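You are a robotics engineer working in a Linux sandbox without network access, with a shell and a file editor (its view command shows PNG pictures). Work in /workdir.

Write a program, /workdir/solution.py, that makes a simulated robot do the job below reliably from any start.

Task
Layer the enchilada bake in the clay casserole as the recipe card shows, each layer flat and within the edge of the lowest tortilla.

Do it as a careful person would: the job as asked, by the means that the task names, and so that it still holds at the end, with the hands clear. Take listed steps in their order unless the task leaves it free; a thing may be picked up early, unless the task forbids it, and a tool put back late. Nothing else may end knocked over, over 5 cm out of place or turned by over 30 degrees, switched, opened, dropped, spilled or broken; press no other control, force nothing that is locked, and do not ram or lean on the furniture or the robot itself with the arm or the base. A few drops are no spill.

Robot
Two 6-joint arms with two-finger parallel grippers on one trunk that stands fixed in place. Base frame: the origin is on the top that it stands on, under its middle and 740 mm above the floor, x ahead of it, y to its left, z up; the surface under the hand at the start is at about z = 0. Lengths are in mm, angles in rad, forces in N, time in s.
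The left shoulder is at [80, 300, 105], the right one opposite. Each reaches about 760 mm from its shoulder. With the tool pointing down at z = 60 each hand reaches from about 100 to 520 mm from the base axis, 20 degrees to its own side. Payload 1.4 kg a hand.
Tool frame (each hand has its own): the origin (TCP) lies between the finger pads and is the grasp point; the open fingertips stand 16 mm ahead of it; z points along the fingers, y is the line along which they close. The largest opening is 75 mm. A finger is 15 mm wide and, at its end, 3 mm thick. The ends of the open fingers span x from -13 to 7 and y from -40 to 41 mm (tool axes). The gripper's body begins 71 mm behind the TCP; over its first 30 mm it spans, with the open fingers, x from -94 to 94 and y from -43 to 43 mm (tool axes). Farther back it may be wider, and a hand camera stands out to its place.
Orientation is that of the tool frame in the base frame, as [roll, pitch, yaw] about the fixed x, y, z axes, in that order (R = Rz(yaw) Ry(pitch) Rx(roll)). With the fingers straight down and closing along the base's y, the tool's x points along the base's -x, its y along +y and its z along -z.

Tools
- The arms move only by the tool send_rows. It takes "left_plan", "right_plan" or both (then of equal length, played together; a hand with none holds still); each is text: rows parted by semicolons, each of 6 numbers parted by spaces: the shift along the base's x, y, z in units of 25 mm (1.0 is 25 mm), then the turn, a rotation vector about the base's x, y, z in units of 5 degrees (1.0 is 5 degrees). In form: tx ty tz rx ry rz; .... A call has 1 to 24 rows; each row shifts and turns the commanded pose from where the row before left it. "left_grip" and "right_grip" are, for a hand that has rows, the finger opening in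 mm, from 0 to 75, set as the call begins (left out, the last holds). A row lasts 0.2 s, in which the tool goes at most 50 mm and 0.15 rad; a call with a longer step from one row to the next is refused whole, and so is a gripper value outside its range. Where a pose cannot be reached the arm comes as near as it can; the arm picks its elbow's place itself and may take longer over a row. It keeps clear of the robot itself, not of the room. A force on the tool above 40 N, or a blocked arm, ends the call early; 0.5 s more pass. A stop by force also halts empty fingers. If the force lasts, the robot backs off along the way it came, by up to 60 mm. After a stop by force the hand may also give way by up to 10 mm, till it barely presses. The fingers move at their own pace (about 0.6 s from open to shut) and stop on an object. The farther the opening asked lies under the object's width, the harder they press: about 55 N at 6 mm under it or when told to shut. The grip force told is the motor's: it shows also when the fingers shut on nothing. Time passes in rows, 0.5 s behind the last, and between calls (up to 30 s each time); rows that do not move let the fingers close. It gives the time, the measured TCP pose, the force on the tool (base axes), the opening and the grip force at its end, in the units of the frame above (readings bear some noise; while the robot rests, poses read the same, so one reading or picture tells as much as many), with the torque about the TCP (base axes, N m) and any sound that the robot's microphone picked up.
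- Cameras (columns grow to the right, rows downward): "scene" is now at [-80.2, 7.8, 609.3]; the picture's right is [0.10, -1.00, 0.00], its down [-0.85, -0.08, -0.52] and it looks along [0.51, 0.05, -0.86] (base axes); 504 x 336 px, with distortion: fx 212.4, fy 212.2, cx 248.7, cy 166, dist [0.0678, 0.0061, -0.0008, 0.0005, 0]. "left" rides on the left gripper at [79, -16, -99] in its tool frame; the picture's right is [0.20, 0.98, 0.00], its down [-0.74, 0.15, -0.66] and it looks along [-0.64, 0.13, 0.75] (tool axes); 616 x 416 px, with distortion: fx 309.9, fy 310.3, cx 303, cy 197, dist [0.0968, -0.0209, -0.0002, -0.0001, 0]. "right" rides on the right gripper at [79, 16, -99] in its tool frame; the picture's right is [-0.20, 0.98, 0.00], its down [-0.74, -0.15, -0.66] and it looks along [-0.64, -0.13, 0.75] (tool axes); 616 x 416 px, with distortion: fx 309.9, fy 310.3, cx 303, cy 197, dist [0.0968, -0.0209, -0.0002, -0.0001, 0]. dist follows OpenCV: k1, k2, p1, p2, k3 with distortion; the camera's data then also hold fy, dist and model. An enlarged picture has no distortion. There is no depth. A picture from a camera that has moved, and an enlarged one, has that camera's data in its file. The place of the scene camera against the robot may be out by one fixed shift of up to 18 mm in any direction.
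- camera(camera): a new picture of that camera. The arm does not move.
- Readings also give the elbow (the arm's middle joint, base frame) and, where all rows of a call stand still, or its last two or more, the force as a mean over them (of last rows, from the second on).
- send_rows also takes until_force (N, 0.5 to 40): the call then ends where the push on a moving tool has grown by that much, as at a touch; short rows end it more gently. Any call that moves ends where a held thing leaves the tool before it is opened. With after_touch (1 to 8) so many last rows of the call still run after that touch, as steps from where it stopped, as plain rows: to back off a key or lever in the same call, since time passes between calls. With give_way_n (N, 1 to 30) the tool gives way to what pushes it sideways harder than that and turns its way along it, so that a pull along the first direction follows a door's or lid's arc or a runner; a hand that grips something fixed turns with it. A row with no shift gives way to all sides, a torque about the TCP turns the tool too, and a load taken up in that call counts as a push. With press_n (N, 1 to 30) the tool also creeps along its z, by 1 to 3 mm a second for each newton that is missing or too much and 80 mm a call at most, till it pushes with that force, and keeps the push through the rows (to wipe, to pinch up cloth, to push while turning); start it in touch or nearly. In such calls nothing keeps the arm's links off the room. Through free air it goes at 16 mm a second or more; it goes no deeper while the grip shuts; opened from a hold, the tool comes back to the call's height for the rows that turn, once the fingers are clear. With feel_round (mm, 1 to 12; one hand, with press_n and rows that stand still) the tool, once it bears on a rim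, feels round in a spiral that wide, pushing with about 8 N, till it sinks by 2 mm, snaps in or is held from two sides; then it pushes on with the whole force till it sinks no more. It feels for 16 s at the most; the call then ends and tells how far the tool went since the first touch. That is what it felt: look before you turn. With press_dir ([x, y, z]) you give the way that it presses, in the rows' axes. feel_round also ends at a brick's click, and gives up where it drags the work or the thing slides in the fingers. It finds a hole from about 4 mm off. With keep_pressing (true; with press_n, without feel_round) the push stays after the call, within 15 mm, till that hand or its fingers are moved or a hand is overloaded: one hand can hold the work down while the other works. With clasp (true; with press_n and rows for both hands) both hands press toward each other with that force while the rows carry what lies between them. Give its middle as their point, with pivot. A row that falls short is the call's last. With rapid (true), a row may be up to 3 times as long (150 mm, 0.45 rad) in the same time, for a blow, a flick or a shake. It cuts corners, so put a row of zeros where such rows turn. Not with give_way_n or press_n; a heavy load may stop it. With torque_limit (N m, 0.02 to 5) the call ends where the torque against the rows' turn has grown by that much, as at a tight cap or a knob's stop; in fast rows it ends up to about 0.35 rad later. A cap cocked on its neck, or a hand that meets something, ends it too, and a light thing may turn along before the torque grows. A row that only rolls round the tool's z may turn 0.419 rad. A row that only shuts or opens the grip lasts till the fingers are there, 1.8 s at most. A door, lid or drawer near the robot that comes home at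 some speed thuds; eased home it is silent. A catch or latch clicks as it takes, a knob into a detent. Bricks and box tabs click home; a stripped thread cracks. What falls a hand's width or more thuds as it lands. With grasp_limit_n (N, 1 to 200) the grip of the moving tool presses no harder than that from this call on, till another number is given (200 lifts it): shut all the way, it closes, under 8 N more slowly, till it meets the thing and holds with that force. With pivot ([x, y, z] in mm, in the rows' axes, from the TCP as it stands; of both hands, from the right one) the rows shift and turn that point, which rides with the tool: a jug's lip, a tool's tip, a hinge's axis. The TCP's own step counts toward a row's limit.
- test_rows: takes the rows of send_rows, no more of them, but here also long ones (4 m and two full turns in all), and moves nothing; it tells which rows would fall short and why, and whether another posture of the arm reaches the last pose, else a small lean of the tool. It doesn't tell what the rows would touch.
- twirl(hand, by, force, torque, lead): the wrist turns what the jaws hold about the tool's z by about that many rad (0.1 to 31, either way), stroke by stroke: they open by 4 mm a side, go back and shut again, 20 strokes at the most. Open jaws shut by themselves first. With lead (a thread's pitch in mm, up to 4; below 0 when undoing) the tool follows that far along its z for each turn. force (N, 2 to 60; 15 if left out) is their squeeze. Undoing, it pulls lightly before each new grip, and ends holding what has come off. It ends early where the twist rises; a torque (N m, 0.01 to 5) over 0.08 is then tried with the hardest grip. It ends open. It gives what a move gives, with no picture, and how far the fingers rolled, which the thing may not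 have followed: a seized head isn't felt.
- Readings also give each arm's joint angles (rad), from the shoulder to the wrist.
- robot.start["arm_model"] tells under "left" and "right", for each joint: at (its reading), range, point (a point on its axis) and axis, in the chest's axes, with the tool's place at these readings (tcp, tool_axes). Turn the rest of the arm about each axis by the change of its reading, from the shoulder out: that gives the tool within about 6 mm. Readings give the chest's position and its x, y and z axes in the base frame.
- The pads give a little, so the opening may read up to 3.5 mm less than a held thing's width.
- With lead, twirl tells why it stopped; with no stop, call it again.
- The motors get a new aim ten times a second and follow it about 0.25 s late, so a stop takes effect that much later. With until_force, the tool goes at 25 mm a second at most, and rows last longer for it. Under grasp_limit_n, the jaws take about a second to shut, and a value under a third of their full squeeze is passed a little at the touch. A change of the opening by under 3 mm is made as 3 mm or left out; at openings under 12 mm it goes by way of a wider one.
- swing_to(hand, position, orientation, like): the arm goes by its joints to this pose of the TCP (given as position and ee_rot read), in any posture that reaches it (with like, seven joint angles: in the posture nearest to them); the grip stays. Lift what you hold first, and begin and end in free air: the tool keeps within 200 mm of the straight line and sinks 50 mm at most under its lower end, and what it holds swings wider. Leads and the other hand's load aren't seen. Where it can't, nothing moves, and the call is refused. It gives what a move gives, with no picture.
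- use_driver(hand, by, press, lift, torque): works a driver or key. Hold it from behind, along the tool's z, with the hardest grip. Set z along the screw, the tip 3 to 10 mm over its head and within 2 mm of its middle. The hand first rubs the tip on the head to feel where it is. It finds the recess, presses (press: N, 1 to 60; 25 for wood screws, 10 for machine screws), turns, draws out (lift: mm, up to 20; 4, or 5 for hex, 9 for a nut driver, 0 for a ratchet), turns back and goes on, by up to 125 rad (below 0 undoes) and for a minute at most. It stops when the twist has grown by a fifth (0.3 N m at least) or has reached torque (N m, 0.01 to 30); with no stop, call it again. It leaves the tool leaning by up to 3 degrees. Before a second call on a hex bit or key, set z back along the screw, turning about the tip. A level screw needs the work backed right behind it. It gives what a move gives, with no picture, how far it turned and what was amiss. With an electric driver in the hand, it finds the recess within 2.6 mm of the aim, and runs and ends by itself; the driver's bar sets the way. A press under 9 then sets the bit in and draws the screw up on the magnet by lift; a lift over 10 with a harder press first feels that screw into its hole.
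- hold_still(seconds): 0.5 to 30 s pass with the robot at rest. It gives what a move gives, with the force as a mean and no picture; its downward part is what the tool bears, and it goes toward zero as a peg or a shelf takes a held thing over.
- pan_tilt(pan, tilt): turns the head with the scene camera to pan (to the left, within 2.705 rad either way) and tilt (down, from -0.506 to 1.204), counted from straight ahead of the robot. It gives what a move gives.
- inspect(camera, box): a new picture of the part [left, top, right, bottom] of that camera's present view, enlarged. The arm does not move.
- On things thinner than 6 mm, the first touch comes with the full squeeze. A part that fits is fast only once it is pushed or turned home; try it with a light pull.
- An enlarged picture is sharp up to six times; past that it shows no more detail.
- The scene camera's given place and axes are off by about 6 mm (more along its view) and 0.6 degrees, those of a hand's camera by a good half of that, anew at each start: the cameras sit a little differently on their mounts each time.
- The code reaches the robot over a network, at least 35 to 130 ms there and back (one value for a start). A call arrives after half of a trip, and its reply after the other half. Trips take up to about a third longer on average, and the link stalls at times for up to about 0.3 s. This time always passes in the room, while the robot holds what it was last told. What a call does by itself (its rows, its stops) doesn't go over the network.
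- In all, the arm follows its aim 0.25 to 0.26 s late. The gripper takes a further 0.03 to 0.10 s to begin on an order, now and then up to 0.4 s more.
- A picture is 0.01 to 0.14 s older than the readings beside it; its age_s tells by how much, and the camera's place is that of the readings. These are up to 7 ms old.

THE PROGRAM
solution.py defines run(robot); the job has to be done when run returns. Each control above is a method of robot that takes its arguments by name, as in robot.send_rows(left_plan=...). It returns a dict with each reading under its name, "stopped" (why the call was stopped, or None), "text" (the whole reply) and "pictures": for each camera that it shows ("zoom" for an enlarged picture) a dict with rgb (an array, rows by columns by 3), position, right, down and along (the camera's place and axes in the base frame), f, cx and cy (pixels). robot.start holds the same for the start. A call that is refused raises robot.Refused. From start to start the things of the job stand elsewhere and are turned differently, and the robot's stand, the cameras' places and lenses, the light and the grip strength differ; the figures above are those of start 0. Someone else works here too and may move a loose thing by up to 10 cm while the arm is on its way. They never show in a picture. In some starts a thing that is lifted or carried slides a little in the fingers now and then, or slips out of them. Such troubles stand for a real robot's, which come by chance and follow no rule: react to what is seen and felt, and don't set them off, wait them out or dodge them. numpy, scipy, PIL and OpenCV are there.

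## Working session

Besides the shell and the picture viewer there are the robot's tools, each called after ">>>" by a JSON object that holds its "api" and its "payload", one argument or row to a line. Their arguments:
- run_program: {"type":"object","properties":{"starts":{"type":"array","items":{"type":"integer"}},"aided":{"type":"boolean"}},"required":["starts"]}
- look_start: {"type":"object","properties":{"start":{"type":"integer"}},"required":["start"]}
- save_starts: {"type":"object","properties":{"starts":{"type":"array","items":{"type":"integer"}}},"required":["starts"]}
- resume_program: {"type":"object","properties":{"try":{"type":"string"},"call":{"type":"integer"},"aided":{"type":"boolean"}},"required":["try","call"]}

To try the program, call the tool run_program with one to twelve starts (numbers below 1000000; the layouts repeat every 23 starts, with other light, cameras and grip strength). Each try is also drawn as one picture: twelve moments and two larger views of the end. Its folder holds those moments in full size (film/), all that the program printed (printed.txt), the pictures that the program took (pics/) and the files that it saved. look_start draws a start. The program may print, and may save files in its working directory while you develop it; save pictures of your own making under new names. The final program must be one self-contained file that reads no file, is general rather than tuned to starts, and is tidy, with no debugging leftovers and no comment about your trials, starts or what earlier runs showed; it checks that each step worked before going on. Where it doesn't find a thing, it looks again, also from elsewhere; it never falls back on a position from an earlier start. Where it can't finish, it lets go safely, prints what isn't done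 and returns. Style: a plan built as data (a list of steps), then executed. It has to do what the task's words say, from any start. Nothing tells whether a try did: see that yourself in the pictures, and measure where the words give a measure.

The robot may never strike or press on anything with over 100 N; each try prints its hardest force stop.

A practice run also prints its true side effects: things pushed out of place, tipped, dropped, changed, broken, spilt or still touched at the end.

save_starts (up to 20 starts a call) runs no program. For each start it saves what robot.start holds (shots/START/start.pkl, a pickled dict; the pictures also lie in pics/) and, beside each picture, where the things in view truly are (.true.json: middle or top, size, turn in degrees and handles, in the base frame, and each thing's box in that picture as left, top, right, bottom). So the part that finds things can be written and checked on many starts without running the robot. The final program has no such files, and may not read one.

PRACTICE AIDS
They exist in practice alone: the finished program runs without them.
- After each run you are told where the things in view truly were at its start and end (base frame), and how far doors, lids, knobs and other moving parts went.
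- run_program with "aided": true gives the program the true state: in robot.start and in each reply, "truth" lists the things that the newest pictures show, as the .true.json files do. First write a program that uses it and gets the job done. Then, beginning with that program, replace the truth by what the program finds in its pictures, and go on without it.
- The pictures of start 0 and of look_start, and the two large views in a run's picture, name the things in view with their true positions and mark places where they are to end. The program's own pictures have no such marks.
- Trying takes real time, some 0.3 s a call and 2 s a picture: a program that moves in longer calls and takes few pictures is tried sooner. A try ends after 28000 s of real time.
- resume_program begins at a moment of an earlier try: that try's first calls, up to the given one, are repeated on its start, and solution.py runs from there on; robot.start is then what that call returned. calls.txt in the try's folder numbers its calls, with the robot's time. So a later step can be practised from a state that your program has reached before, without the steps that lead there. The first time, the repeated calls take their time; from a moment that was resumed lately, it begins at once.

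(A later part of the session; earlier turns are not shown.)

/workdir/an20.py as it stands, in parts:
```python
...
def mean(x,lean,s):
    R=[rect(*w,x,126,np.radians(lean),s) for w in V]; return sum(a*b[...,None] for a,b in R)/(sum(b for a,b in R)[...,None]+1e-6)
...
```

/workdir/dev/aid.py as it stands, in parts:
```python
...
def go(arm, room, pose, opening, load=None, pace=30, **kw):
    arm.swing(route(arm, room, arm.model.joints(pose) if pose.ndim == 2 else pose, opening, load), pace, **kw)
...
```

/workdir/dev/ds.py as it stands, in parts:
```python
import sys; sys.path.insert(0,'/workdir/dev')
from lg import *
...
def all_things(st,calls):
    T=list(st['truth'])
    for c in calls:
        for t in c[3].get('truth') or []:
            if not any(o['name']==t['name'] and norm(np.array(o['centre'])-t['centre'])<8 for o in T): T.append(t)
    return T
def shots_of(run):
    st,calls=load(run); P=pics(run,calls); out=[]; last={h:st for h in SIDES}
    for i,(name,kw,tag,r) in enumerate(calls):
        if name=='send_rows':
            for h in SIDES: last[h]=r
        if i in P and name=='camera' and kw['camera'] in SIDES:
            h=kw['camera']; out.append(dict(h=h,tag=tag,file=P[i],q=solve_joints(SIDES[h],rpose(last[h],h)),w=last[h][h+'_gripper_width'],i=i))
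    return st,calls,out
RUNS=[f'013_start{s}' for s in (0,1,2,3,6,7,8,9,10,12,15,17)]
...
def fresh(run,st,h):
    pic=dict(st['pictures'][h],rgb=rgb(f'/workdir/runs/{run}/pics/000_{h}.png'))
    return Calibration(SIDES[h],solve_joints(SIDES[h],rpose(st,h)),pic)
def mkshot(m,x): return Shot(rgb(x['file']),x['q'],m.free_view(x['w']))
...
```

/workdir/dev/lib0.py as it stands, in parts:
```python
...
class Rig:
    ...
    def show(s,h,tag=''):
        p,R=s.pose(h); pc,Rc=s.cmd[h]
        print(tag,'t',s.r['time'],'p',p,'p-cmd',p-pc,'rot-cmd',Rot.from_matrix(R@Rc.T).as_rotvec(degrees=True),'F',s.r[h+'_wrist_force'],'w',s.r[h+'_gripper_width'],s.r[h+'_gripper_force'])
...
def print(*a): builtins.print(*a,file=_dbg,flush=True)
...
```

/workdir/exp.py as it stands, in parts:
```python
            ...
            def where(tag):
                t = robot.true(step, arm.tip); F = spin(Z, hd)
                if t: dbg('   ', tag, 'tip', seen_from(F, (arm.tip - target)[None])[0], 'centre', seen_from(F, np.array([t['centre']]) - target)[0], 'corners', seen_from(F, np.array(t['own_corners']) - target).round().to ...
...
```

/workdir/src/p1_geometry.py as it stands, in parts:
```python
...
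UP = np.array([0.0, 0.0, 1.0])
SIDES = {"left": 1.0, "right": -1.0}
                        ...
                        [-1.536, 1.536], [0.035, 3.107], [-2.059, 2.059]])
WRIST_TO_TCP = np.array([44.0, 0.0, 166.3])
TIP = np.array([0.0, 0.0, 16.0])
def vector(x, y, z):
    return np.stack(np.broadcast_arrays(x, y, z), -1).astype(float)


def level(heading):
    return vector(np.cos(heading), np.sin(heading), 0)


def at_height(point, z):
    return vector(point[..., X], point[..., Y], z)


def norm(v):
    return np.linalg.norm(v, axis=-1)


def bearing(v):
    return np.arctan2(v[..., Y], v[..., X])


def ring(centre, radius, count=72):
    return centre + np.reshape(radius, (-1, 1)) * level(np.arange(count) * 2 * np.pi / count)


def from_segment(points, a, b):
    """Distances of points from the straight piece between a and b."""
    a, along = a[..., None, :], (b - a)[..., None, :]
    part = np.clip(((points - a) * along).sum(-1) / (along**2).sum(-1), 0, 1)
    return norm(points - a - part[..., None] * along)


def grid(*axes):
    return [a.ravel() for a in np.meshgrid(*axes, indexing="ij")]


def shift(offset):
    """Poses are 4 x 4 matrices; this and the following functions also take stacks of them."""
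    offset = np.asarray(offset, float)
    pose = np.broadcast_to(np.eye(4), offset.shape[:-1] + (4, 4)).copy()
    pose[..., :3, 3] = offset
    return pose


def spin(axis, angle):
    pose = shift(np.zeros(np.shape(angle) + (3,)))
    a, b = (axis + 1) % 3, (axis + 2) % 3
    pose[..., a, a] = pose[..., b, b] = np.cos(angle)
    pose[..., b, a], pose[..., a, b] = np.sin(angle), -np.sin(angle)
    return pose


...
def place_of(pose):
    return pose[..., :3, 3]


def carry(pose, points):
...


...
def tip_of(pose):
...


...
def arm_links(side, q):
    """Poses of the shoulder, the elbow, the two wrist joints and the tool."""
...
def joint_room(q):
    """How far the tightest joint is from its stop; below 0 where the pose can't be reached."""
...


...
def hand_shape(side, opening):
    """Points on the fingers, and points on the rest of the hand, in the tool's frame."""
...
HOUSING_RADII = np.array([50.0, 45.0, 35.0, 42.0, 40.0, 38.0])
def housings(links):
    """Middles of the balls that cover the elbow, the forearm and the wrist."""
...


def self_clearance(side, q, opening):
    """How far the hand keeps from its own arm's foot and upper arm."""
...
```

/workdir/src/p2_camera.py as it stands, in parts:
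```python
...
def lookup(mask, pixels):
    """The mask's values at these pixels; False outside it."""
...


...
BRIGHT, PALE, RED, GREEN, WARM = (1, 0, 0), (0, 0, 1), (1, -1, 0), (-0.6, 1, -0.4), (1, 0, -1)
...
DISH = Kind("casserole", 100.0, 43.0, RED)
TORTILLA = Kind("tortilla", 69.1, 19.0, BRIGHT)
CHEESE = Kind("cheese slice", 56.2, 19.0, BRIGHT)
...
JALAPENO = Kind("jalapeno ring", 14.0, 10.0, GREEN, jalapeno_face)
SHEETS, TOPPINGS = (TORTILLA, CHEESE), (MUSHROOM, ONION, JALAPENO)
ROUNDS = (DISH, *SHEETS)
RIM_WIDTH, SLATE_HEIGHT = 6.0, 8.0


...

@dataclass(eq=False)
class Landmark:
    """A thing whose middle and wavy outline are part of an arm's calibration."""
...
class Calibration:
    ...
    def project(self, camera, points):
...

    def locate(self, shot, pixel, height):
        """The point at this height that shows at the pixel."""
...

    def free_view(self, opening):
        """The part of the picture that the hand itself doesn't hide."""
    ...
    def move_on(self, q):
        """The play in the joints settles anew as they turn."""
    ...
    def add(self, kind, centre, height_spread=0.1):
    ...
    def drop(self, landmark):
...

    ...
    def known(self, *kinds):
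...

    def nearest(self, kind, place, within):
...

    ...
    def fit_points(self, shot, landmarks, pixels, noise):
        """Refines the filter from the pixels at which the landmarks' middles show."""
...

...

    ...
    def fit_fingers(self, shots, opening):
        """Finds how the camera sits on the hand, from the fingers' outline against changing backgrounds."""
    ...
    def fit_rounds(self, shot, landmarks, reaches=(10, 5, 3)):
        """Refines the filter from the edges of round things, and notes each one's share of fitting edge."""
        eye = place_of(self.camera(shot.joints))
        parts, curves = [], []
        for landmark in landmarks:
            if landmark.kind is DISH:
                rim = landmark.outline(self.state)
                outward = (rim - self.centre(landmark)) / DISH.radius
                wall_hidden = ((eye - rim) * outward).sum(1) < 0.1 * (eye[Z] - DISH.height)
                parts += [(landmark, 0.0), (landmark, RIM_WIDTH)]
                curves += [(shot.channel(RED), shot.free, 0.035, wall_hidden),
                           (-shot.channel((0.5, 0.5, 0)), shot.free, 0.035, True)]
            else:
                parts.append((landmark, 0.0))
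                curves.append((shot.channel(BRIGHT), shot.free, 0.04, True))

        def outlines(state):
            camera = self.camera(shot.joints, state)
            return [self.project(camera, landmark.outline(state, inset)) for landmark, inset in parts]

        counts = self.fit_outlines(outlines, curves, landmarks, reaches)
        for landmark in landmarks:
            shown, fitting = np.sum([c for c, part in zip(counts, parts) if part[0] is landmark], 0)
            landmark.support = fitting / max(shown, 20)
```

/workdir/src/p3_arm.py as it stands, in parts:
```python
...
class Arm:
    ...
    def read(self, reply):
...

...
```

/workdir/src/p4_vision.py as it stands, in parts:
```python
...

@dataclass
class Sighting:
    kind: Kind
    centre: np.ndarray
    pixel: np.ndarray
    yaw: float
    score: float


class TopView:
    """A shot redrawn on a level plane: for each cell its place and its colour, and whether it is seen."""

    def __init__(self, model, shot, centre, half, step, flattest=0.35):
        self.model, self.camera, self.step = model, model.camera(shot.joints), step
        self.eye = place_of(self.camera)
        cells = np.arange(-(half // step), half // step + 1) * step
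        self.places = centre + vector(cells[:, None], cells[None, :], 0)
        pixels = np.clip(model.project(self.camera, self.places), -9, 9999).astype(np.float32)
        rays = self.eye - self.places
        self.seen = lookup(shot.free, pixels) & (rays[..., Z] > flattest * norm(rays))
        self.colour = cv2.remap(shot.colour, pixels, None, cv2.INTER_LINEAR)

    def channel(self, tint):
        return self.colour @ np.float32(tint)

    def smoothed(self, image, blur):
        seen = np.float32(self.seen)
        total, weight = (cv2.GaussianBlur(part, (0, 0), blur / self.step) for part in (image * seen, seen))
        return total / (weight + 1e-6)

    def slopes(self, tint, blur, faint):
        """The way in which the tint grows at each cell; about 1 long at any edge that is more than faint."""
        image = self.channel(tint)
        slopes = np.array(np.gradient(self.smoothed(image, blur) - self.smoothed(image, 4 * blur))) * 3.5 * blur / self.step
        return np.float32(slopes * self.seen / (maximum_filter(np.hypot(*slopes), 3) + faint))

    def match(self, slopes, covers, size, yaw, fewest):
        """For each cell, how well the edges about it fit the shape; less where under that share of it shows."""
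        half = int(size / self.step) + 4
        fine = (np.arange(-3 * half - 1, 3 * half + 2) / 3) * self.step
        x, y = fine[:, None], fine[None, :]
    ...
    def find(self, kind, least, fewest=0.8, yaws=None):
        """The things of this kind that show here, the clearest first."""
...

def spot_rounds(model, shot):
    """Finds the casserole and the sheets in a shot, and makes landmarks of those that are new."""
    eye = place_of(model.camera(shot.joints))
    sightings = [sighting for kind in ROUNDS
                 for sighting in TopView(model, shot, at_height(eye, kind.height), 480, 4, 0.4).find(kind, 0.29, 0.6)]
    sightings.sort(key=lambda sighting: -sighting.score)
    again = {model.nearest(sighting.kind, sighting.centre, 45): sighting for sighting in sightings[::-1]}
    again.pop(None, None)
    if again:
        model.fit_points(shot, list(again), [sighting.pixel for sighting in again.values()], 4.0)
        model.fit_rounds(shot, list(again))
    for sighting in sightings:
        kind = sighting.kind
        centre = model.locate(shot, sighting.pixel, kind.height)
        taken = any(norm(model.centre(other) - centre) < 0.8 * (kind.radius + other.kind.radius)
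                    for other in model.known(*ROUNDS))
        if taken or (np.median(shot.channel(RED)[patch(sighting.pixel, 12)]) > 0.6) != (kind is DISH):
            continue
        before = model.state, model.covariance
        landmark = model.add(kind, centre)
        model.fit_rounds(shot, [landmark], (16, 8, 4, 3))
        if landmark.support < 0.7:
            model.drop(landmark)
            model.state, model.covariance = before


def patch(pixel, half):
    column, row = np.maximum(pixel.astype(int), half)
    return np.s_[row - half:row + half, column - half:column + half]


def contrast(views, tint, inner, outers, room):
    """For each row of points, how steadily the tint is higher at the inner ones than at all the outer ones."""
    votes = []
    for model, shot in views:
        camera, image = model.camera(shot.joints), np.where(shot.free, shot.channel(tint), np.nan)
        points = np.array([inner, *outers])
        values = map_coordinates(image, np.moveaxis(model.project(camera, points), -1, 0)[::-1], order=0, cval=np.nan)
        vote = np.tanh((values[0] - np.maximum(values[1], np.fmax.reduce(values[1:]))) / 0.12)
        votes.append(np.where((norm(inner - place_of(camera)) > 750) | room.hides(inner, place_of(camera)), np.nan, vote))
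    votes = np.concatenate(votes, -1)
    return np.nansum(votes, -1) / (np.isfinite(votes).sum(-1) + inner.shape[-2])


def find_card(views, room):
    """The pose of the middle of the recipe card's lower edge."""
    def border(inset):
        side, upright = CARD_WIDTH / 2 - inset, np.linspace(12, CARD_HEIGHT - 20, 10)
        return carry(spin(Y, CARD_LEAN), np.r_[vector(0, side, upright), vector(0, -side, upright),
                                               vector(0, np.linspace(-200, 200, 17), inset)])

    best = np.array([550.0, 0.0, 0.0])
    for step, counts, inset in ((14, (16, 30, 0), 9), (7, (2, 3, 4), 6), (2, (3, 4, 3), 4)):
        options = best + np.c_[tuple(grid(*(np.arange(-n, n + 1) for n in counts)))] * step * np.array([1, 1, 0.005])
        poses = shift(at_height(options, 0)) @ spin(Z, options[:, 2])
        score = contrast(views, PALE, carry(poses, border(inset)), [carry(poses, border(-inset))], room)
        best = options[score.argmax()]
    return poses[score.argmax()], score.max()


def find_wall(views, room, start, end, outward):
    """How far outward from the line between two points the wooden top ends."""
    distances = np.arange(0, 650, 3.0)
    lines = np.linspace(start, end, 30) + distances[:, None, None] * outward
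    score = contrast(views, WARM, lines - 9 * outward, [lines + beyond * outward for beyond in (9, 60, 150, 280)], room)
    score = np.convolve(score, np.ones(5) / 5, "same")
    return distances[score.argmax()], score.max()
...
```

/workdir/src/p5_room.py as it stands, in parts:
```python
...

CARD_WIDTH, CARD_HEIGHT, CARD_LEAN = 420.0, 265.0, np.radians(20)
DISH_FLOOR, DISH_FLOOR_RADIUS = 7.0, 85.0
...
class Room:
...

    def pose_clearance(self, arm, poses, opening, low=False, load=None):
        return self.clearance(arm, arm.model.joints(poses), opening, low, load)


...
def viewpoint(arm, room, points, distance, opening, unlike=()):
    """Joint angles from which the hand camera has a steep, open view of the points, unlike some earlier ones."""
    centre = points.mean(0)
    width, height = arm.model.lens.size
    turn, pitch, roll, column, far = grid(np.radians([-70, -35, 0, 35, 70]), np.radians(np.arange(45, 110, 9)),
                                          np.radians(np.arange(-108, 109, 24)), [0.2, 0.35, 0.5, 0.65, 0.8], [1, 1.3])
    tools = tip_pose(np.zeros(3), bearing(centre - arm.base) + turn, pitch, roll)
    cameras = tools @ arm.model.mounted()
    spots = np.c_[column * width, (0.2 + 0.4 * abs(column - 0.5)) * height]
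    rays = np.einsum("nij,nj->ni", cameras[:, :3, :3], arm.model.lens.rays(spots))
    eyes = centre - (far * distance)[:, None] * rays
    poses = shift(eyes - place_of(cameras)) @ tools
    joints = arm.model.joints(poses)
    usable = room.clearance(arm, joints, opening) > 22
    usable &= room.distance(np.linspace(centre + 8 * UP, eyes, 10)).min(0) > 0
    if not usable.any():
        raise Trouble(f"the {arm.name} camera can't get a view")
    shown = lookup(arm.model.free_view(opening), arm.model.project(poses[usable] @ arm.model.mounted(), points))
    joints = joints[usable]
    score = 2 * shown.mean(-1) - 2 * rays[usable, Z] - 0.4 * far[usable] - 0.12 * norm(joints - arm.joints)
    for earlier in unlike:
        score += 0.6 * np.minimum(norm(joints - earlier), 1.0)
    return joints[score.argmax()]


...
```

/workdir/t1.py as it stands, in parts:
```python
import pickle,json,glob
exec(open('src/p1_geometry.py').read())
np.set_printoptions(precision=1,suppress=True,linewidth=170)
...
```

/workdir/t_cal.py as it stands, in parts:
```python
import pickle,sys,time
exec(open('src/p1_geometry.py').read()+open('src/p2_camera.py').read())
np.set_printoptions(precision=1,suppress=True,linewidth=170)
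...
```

```bash
cd /workdir && python3 - <<'E'
s=open('src/p4_vision.py').read()
s=s[:s.index('def spot_rounds(')]
s+='''def patch(pixel, half):
    column, row = np.maximum(pixel.astype(int), half)
    return np.s_[row - half:row + half, column - half:column + half]


def share_shown(model, shot, landmark, flattest=0.4):
    """How much of a landmark's outline the shot should show."""
    camera, outline = model.camera(shot.joints), landmark.outline(model.state)
    rays = place_of(camera) - outline
    return (lookup(shot.free, model.project(camera, outline)) & (rays[:, Z] > flattest * norm(rays))).mean()


def follow_rounds(model, shot):
    """Fits the round things that should be in view; gives those that turn out not to be there."""
    shares = {landmark: share_shown(model, shot, landmark) for landmark in model.known(*ROUNDS)}
    shown = [landmark for landmark in shares if shares[landmark] > 0.2]
    if shown:
        model.fit_rounds(shot, shown)
    return [landmark for landmark in shown if shares[landmark] > 0.5 and landmark.support < 0.35]


def spot_rounds(model, shot, rough=False):
    """Finds the casserole and the sheets in a shot; rough is for an arm whose errors are still large."""
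    eye = place_of(model.camera(shot.joints))
    sightings = TopView(model, shot, at_height(eye, DISH.height), 500, 6, 0.4).find(DISH, 0.22, 0.6)
    view = TopView(model, shot, at_height(eye, TORTILLA.height), 480, 4, 0.4)
    sightings += view.find(TORTILLA, 0.28, 0.6) + view.find(CHEESE, 0.28, 0.6)
    sightings = [s for s in sorted(sightings, key=lambda s: -s.score)
                 if (np.median(shot.channel(RED)[patch(s.pixel, 12)]) > 0.6) == (s.kind is DISH)]
    again = {model.nearest(sighting.kind, sighting.centre, 45): sighting.pixel for sighting in sightings[::-1]}
    again.pop(None, None)
    if rough and again:
        model.fit_points(shot, list(again), list(again.values()), 6.0)
    for landmark in follow_rounds(model, shot):
        model.drop(landmark)
    for sighting in sightings:
        kind = sighting.kind
        centre = model.locate(shot, sighting.pixel, kind.height)
        if any(norm(model.centre(other) - centre) < 0.7 * (kind.radius + other.kind.radius)
               for other in model.known(*ROUNDS)):
            continue
        before = model.state, model.covariance
        landmark = model.add(kind, centre)
        model.fit_rounds(shot, [landmark], (16, 8, 4, 3))
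        if landmark.support < 0.7:
            model.drop(landmark)
            model.state, model.covariance = before


def on_slate(model, shot, points):
    """For points at the slate's height: 1 where the shot shows the slate, 0 where it doesn't, NaN where unseen."""
    pixels = model.project(model.camera(shot.joints), at_height(points, SLATE_HEIGHT))
    return np.where(lookup(shot.free, pixels), lookup(shot.channel(WARM) < 0.28, pixels), np.nan)


def stands_out(model, shot, sighting):
    """Whether a topping's face is paler than nearly all that lies around it."""
    camera, pale = model.camera(shot.joints), shot.channel(sighting.kind.tint)
    face, around = (map_coordinates(pale, model.project(camera, ring(sighting.centre, radius, 24)).T[::-1],
                                    order=1, mode="nearest")
                    for radius in (12 if sighting.kind is JALAPENO else 7, sighting.kind.radius + 8))
    return np.percentile(face, 60) - np.percentile(around, 80)


def sight_toppings(model, shot, room, centre, half, step):
    """The toppings that a shot shows about a place, each at the height of what it lies on."""
    view = TopView(model, shot, at_height(centre, TOPPING_THICKNESS + SLATE_HEIGHT / 2), half, step, 0.45)
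    view.seen &= room.open_table(view.places, view.eye)
    sightings = []
    for sighting in sorted((s for kind in TOPPINGS for s in view.find(kind, 0.3)), key=lambda s: -s.score):
        if stands_out(model, shot, sighting) > 0.04 and all(norm(s.centre - sighting.centre) > 22 for s in sightings):
            sightings.append(sighting)
    for sighting in sightings:
        around = on_slate(model, shot, ring(sighting.centre, sighting.kind.radius + 9, 24))
        slate = np.nansum(around) / max(np.isfinite(around).sum(), 1)
        height = TOPPING_THICKNESS + np.interp(slate, [0.15, 0.45], [0, SLATE_HEIGHT])
        sighting.centre = model.locate(shot, sighting.pixel, height)
    return view, sightings


def spot_toppings(model, shot, room, centre, half, step=1.5):
    """Brings the toppings' landmarks about a place up to date with a shot."""
    view, sightings = sight_toppings(model, shot, room, centre, half, step)
    again = {model.nearest(sighting.kind, sighting.centre, 24): sighting for sighting in sightings[::-1]}
    again.pop(None, None)
    for landmark in model.known(*TOPPINGS):
        cells = (landmark.outline(model.state) - view.places[0, 0])[:, 1::-1] / step
        if landmark not in again and lookup(view.seen, cells).all():
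            model.drop(landmark)
    for sighting in sightings:
        if sighting.score > 0.42 and sighting not in again.values():
            height = sighting.centre[Z] - TOPPING_THICKNESS
            again[model.add(sighting.kind, sighting.centre, 0.7 if height in (0, SLATE_HEIGHT) else 2.5)] = sighting
    if again:
        model.fit_points(shot, list(again), [sighting.pixel for sighting in again.values()], 1.5)
    for landmark, sighting in again.items():
        landmark.yaw, landmark.support = sighting.yaw, sighting.score
    return list(again)


def find_slats(model, shots, landmark, about=None):
    """The heading of the slats under a sheet, and how far to the left of its middle a gap runs."""
    centre, pitch = model.centre(landmark), SLAT_PITCH[landmark.kind]
    headings = np.radians(np.arange(-90, 90, 0.5))
    across = level(headings + np.pi / 2)[:, :2].T
    waves = np.array([1, 2, 3]) * 2j * np.pi / pitch
    echoes = aligned = 0
    for shot in shots:
        view = TopView(model, shot, at_height(centre, SLAT_HEIGHT), 122, 1.5, 0.5)
        slopes = np.array(np.gradient(2 * view.smoothed(view.channel(BRIGHT), 1.2)))
        slopes *= view.seen / (maximum_filter(np.hypot(*slopes), 7) + 0.1)
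        usable = (np.hypot(*slopes) > 0.2) & (norm(view.places - centre) < 122)
        for sheet in model.known(*SHEETS):
            usable &= norm(view.places - model.centre(sheet)) > sheet.kind.radius + 5
        top, slopes = view.places[usable], slopes[:, usable].T
        foot = top + (top - view.eye) * SLAT_HEIGHT / (view.eye[Z] - SLAT_HEIGHT)
        top, foot = ((points - centre)[:, :2] @ across for points in (top, foot))
        rise = slopes @ across
        slat = np.where(rise > 0, np.minimum(top, foot) - SLAT_WIDTH / 2, np.maximum(top, foot) + SLAT_WIDTH / 2)
        weight = rise**16 / norm(slopes)[:, None]**12
        echoes = echoes + np.array([(weight * np.exp(wave * slat)).sum(0) for wave in waves])
        aligned = aligned + weight.sum(0)
    gaps = np.arange(-pitch / 2, pitch / 2, 0.25)
    score = (echoes.T @ np.exp(-np.outer(waves, gaps + pitch / 2))).real
    square = (aligned[:180] + aligned[180:]).argmax()
    best = max(square, square + 180, key=lambda i: score[i].max() if about is None else abs(np.cos(headings[i] - about)))
    return headings[best], gaps[score[best].argmax()]


def contrast(views, room, tint, inner, *outers):
    """For each row of points, how steadily the tint is higher at the inner ones than at all the outer ones."""
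    votes = []
    for model, shot in views:
        camera, image = model.camera(shot.joints), np.where(shot.free, shot.channel(tint), np.nan)
        pixels = np.moveaxis(model.project(camera, np.array([inner, *outers])), -1, 0)
        values = map_coordinates(image, pixels[::-1], order=0, cval=np.nan)
        vote = np.tanh((values[0] - np.maximum(values[1], np.fmax.reduce(values[1:]))) / 0.12)
        eye = place_of(camera)
        votes.append(np.where((norm(inner - eye) > 750) | room.hides(inner, eye), np.nan, vote))
    votes = np.concatenate(votes, -1)
    return np.nansum(votes, -1) / (np.isfinite(votes).sum(-1) + inner.shape[-2])


def find_card(views, room):
    """The pose of the middle of the recipe card's lower edge, from its border and its nine round pictures."""
    def border(inset):
        side, upright = CARD_WIDTH / 2 - inset, np.linspace(12, 200, 8)
        return np.r_[vector(0, side, upright), vector(0, -side, upright), vector(0, np.linspace(-200, 200, 14), inset)]

    def pictures(radius):
        column, row, angle = grid([106, -29, -163], [60, 147, 235], np.radians(np.arange(0, 360, 60)))
        return vector(0, column + radius * np.cos(angle), row + radius * np.sin(angle))

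    best = np.array([550.0, 0.0, 0.0])
    for step, counts, margin in ((12, (18, 36, 0), 9), (6, (3, 3, 4), 6), (2, (3, 4, 3), 4)):
        options = best + np.transpose(grid(*(np.arange(-n, n + 1) for n in counts))) * step * np.array([1, 1, 0.004])
        poses = shift(at_height(options, 0)) @ spin(Z, options[:, 2])
        faces = poses @ spin(Y, CARD_LEAN)
        score = (contrast(views, room, PALE, carry(faces, border(margin)), carry(faces, border(-margin)))
                 + 2 * contrast(views, room, WARM, carry(faces, pictures(33 - margin)), carry(faces, pictures(33 + margin))))
        best = options[score.argmax()]
    return poses[score.argmax()], score.max() / 3


def find_wall(views, room, start, end, outward):
    """How far outward from the line between two points the wooden top ends, and how clear that is."""
    distances = np.arange(0, 650, 3.0)
    lines = np.linspace(start, end, 30) + distances[:, None, None] * outward
    score = contrast(views, room, WARM, *(lines + beyond * outward for beyond in (-9, 9, 60, 150, 280)))
    score = np.convolve(score, np.ones(5) / 5, "same")
    return distances[score.argmax()], score.max()
'''
s=s.replace('''@dataclass
class Sighting:''','''@dataclass(eq=False)
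class Sighting:''')
open('src/p4_vision.py','w').write(s)
s=open('src/p2_camera.py').read()
s=s.replace('''RIM_WIDTH, SLATE_HEIGHT = 6.0, 8.0
''','''RIM_WIDTH, DISH_FLOOR, DISH_FLOOR_RADIUS = 6.0, 7.0, 85.0
SHEET_THICKNESS, TOPPING_THICKNESS, SLATE_HEIGHT = 2.0, 10.0, 8.0
SLAT_WIDTH, SLAT_HEIGHT, SLAT_PITCH = 14.0, 18.0, {TORTILLA: 43.7, CHEESE: 46.5}
CARD_WIDTH, CARD_HEIGHT, CARD_LEAN = 420.0, 297.0, np.radians(27)
''').replace("curves.append((shot.channel(BRIGHT), shot.free, 0.04, True))","curves.append((shot.channel(landmark.kind.tint), shot.free, 0.04, True))")
open('src/p2_camera.py','w').write(s)

s=open('src/p5_room.py').read()
a=s.index('CARD_WIDTH, CARD_HEIGHT'); b=s.index('    def pose_clearance')
s=s[:a]+'''@dataclass
class Room:
    """What the arms have to keep clear of: the casserole, the card, the walls, the low things and each other."""
    arms: list
    dish: np.ndarray = None
    card: np.ndarray = None
    back_wall: float = np.inf
    right_wall: float = -np.inf
    racks: list = field(default_factory=list)

    def on_card(self, points):
        """Points in the card's frame: x into its face, z up along it."""
        face = self.card @ spin(Y, CARD_LEAN)
        return (points - place_of(face)) @ face[:3, :3]

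    def distance(self, points):
        """How far each point is from the nearest tall thing, below 0 inside it."""
        gaps = [self.back_wall - points[..., X], points[..., Y] - self.right_wall]
        if self.dish is not None:
            out = norm(points[..., :2] - self.dish[:2])
            inner = np.interp(points[..., Z], [DISH_FLOOR, DISH.height], [DISH_FLOOR_RADIUS, DISH.radius - RIM_WIDTH])
            gaps.append(np.max([inner - out, out - DISH.radius, points[..., Z] - DISH.height], 0))
        if self.card is not None:
            local = self.on_card(points)
            gaps.append(np.max([-local[..., X], abs(local[..., Y]) - CARD_WIDTH / 2,
                                points[..., Z] - CARD_HEIGHT * np.cos(CARD_LEAN)], 0))
        return np.min(gaps, 0)

    def headroom(self, points):
        """How far each point is from the slate, the racks and the toppings."""
        mounds = self.racks + [(arm.model.centre(m), m.kind.radius) for arm in self.arms
                               for m in arm.model.known(*TOPPINGS)]
        gap = points[..., Z] - SLATE_HEIGHT
        near = points[..., Z] < 60
        low = points[near]
        gap[near] = np.min([gap[near], *(np.maximum(norm(low[:, :2] - top[:2]) - radius, low[:, Z] - top[Z])
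                                         for top, radius in mounds)], 0)
        return gap

    def hides(self, points, eye):
        """Which of the points can't be seen from there for the card or the casserole."""
        hidden = np.zeros(np.broadcast_shapes(points.shape, eye.shape)[:-1], bool)
        if self.card is not None:
            near, far = self.on_card(eye), self.on_card(points)
            crossing = far + (near - far) * far[..., :1] / (far[..., :1] - near[..., :1] + 1e-9)
            hidden |= (far[..., X] > -3) & (abs(crossing[..., Y]) < CARD_WIDTH / 2 + 6) & (crossing[..., Z] < CARD_HEIGHT)
        if self.dish is not None:
            crossing = points + (eye - points) * (DISH.height - points[..., 2:]) / (eye[..., 2:] - points[..., 2:])
            hidden |= (norm(crossing[..., :2] - self.dish[:2]) < DISH.radius) & (points[..., Z] < DISH.height)
        return hidden

    def open_table(self, points, eye):
        """Which of the points lie on a part of the table that can be seen from there."""
        return (self.distance(points) > 0) & ~self.hides(points, eye)

    def clearance(self, arm, q, opening, low=False, load=None):
        """How much room the arm has at each set of joint readings, in mm; below 0 where it can't go.

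        With low, the fingers may be down among the low things. load holds points of what hangs
        from the fingertips.
        """
        result = np.full(q.shape[:-1], -np.inf)
        within = joint_room(q) > 0
        q = q[within]
        links = arm.model.links(q)
        fingers, body = (carry(links[-1], points) for points in hand_shape(arm.side, opening))
        if load is not None:
            body = np.concatenate([body, tip_of(links[-1])[:, None] + load], 1)
        hand, balls = np.concatenate([fingers, body], 1), housings(links)
        gaps = [self.distance(hand).min(1), (self.distance(balls) - HOUSING_RADII).min(1),
                self.headroom(body if low else hand).min(1), self_clearance(arm.side, q, opening),
                250 * joint_room(q), 100 * (ELBOW_STRAIGHT - q[:, 2])]
        for other in self.arms:
            if other is not arm:
                spine = place_of(np.array(arm_links(other.side, other.joints)))
                gaps += [from_segment(np.concatenate([body, balls], 1), a, b).min(1) - girth
                         for a, b, girth in zip(spine, spine[1:], (90, 110, 120, 160))]
        result[within] = np.min(gaps, 0)
        return result

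'''+s[b:]
s=s.replace('''    usable &= room.distance(np.linspace(centre + 8 * UP, eyes, 10)).min(0) > 0
''','')
s=s.replace('''    joints = joints[usable]
''','''    shown &= ~room.hides(points, eyes[usable, None])
    joints = joints[usable]
''')
open('src/p5_room.py','w').write(s)
s=open('src/p1_geometry.py').read()
s=s.replace("WRIST_TO_TCP = ","ELBOW_STRAIGHT = 2.88\nWRIST_TO_TCP = ")
open('src/p1_geometry.py','w').write(s)
E
cat > an19.py <<'E'
import sys; sys.path.insert(0,'/workdir/dev')
from ds import *
import time,types
for run in RUNS[int(sys.argv[1])::2]:
    st,calls,S=shots_of(run); T=all_things(st,calls); views=[]; t0=time.time(); out=[]; M={}
    def err(m,l):
        t=min([t for t in T if t['name'][:4] in l.kind.name or l.kind.name[:4] in t['name']],key=lambda t:norm(m.centre(l)-t['centre'])); e=(m.centre(l)-t['centre']-(5*UP if l.kind in TOPPINGS else 0))
        return l.kind.name[:2]+str(e[:3 if l.kind in TOPPINGS else 2].round().astype(int).tolist()).replace(' ','')
    for h in SIDES:
        m=M[h]=fresh(run,st,h); shots=[mkshot(m,x) for x in S if x['h']==h and x['tag']=='survey']
        m.fit_fingers(shots,75.)
        for sh in shots*2:
            sh.free=m.free_view(75.); m.move_on(sh.joints); spot_rounds(m,sh,True)
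        views+=[(m,sh) for sh in shots]
        out.append(h[0]+': '+' '.join(err(m,l) for l in m.landmarks))
    t1=time.time(); room=Room([types.SimpleNamespace(model=m) for m in M.values()])
    room.dish=[m.centre(l) for m in M.values() for l in m.known(DISH)][0]
    room.card,sc=find_card(views,room)
    d,s1=find_wall(views[5:],room,vector(150,-350,0),vector(650,-350,0),vector(0,-1,0)); room.right_wall=-350-d
    d,s2=find_wall(views[5:],room,vector(500,room.right_wall+20,0),vector(500,room.right_wall+400,0),vector(1,0,0)); room.back_wall=500+d
    print(run[9:],*out,'\n    card',place_of(room.card)[:2],np.degrees(bearing(room.card[:3,0])).round(1),round(sc,2),'walls',room.right_wall,round(s1,2),500+d,round(s2,2),'t %.1f %.1f'%(t1-t0,time.time()-t1),flush=True)
    m=M['right']; t1=time.time()
    for x in S:
        if x['h']=='right' and x['tag']!='survey':
            sh=mkshot(m,x); m.move_on(sh.joints); spot_rounds(m,sh)
            if x['tag'] in('scan','close','pre'): spot_toppings(m,sh,room,place_of(m.camera(sh.joints)),330,1.5)
    print('   ',len(m.known(*TOPPINGS)),' '.join(err(m,l) for l in m.landmarks),'t %.0f'%(time.time()-t1),flush=True)
E
export OMP_NUM_THREADS=1 OPENBLAS_NUM_THREADS=1; python3 an19.py 0 > tmp/o0.txt & python3 an19.py 1 > tmp/o1.txt; wait; cat tmp/o0.txt tmp/o1.txt
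```

```text
0 l: ca[4,1] to[1,-1] to[-1,1] to[-3,-2] r: ch[-1,0] ch[0,0] ch[1,-2] ca[-1,-69] 
    card [560. 134.] 0.5 0.59 walls -470.0 0.65 740.0 0.61 t 6.0 0.8
    9 ch[0,0] ch[-1,-1] ch[-2,-2] ca[-3,-1] to[-2,4] on[-2,1,0] on[-2,2,0] on[-2,0,0] ja[-2,0,0] mu[-1,3,0] ja[-3,4,0] mu[0,1,0] mu[0,0,0] ja[-2,1,0] t 26
2 l: ca[4,-1] to[-6,0] to[-7,-5] to[-3,-3] r: ch[-6,0] ch[-2,0] ch[2,-1] 
    card [554. 132.] 2.3 0.44 walls -473.0 0.61 731.0 0.57 t 5.3 0.7
    9 ch[1,0] ch[-1,0] ch[-2,-1] ca[-5,-1] on[0,1,0] mu[-4,1,0] ja[-3,2,0] ja[0,2,-1] ja[-1,4,0] mu[-1,1,0] on[1,3,0] on[-32,106,8] mu[0,4,0] t 25
6 l: to[2,-5] ca[-3,-1] to[1,-2] to[4,-4] r: ch[1,1] ch[0,-1] ch[0,-3] 
    card [544. 150.] 2.3 0.66 walls -467.0 0.7 740.0 0.66 t 5.3 0.8
    9 ch[0,1] ch[1,0] ch[1,-1] ca[1,-2] on[0,-2,0] ja[0,-1,0] ja[0,-1,0] mu[0,-1,0] on[-1,-1,0] mu[-1,1,0] mu[1,1,0] ja[-2,0,0] on[1,0,0] t 24
8 l: to[-1,-3] to[0,-4] ca[-1,-2] to[-1,-2] r: ch[0,3] ch[-8,4] ch[8,1] ca[21,-7] 
    card [564.  10.] -4.1 0.42 walls -572.0 0.43 731.0 0.5 t 5.6 0.7
    9 ch[0,3] ch[-1,3] ch[0,2] ca[2,0] to[6,3] on[-183,485,0] on[-181,531,0] mu[0,2,0] ja[0,1,-1] on[-1,2,0] mu[0,1,0] ja[-2,1,0] ja[-3,1,0] on[-2,0,0] t 25
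10 l: to[-6,-4] to[0,-4] to[-4,2] ca[7,1] r: ch[-2,-3] ch[-12,-1] ch[7,-5] ca[22,-13] 
    card [552.  54.] 1.8 0.43 walls -593.0 0.33 740.0 0.47 t 4.7 0.7
    11 ch[-5,-10] ch[-3,-10] ca[-11,-10] ch[-8,-11] to[-13,-6] mu[-11,-6,0] on[-91,382,0] on[-7,-5,0] ja[-8,-6,0] ja[-10,-6,0] on[81,89,0] on[-9,-6,1] mu[-6,-7,0] on[-5,-5,-1] mu[-4,-3,0] ja[-4,-7,0] t 27
15 l: ca[1,0] to[1,-1] to[2,-3] to[1,-1] r: ch[1,-1] ch[4,-3] ch[7,-6] 
    card [554. 120.] 0.0 0.55 walls -473.0 0.66 740.0 0.57 t 6.0 0.8
    8 ch[1,-1] ch[0,-2] ch[-2,-3] ca[-7,-2] mu[-7,1,0] on[1,4,0] mu[2,3,0] ja[-3,0,0] ja[2,3,-1] on[0,1,0] on[2,1,4] ja[-1,0,0] t 25
1 l: to[-2,0] to[-2,-4] to[1,-2] ca[6,-1] r: ch[2,-1] ch[3,1] ch[3,-2] ca[1,-2] 
    card [554.  40.] 2.3 0.63 walls -569.0 0.61 749.0 0.61 t 5.6 0.8
    7 ch[1,-3] ch[4,-1] ch[-1,-4] ca[-7,-3] mu[-3,2,0] on[0,3,1] ja[2,3,0] on[2,-1,0] ja[4,3,0] ja[0,3,1] mu[4,1,0] t 27
numpy/_core/fromnumeric.py:3860: RuntimeWarning: Mean of empty slice.
  return _methods._mean(a, axis=axis, dtype=dtype,
numpy/_core/_methods.py:144: RuntimeWarning: invalid value encountered in divide
  ret = ret.dtype.type(ret / rcount)
Traceback (most recent call last):
  File "/workdir/an19.py", line 17, in <module>
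    room.dish=[m.centre(l) for m in M.values() for l in m.known(DISH)][0]
              ~~~~~~~~~~~~~~~~~~~~~~~~~~~~~~~~~~~~~~~~~~~~~~~~~~~~~~~~^^^
IndexError: list index out of range
```

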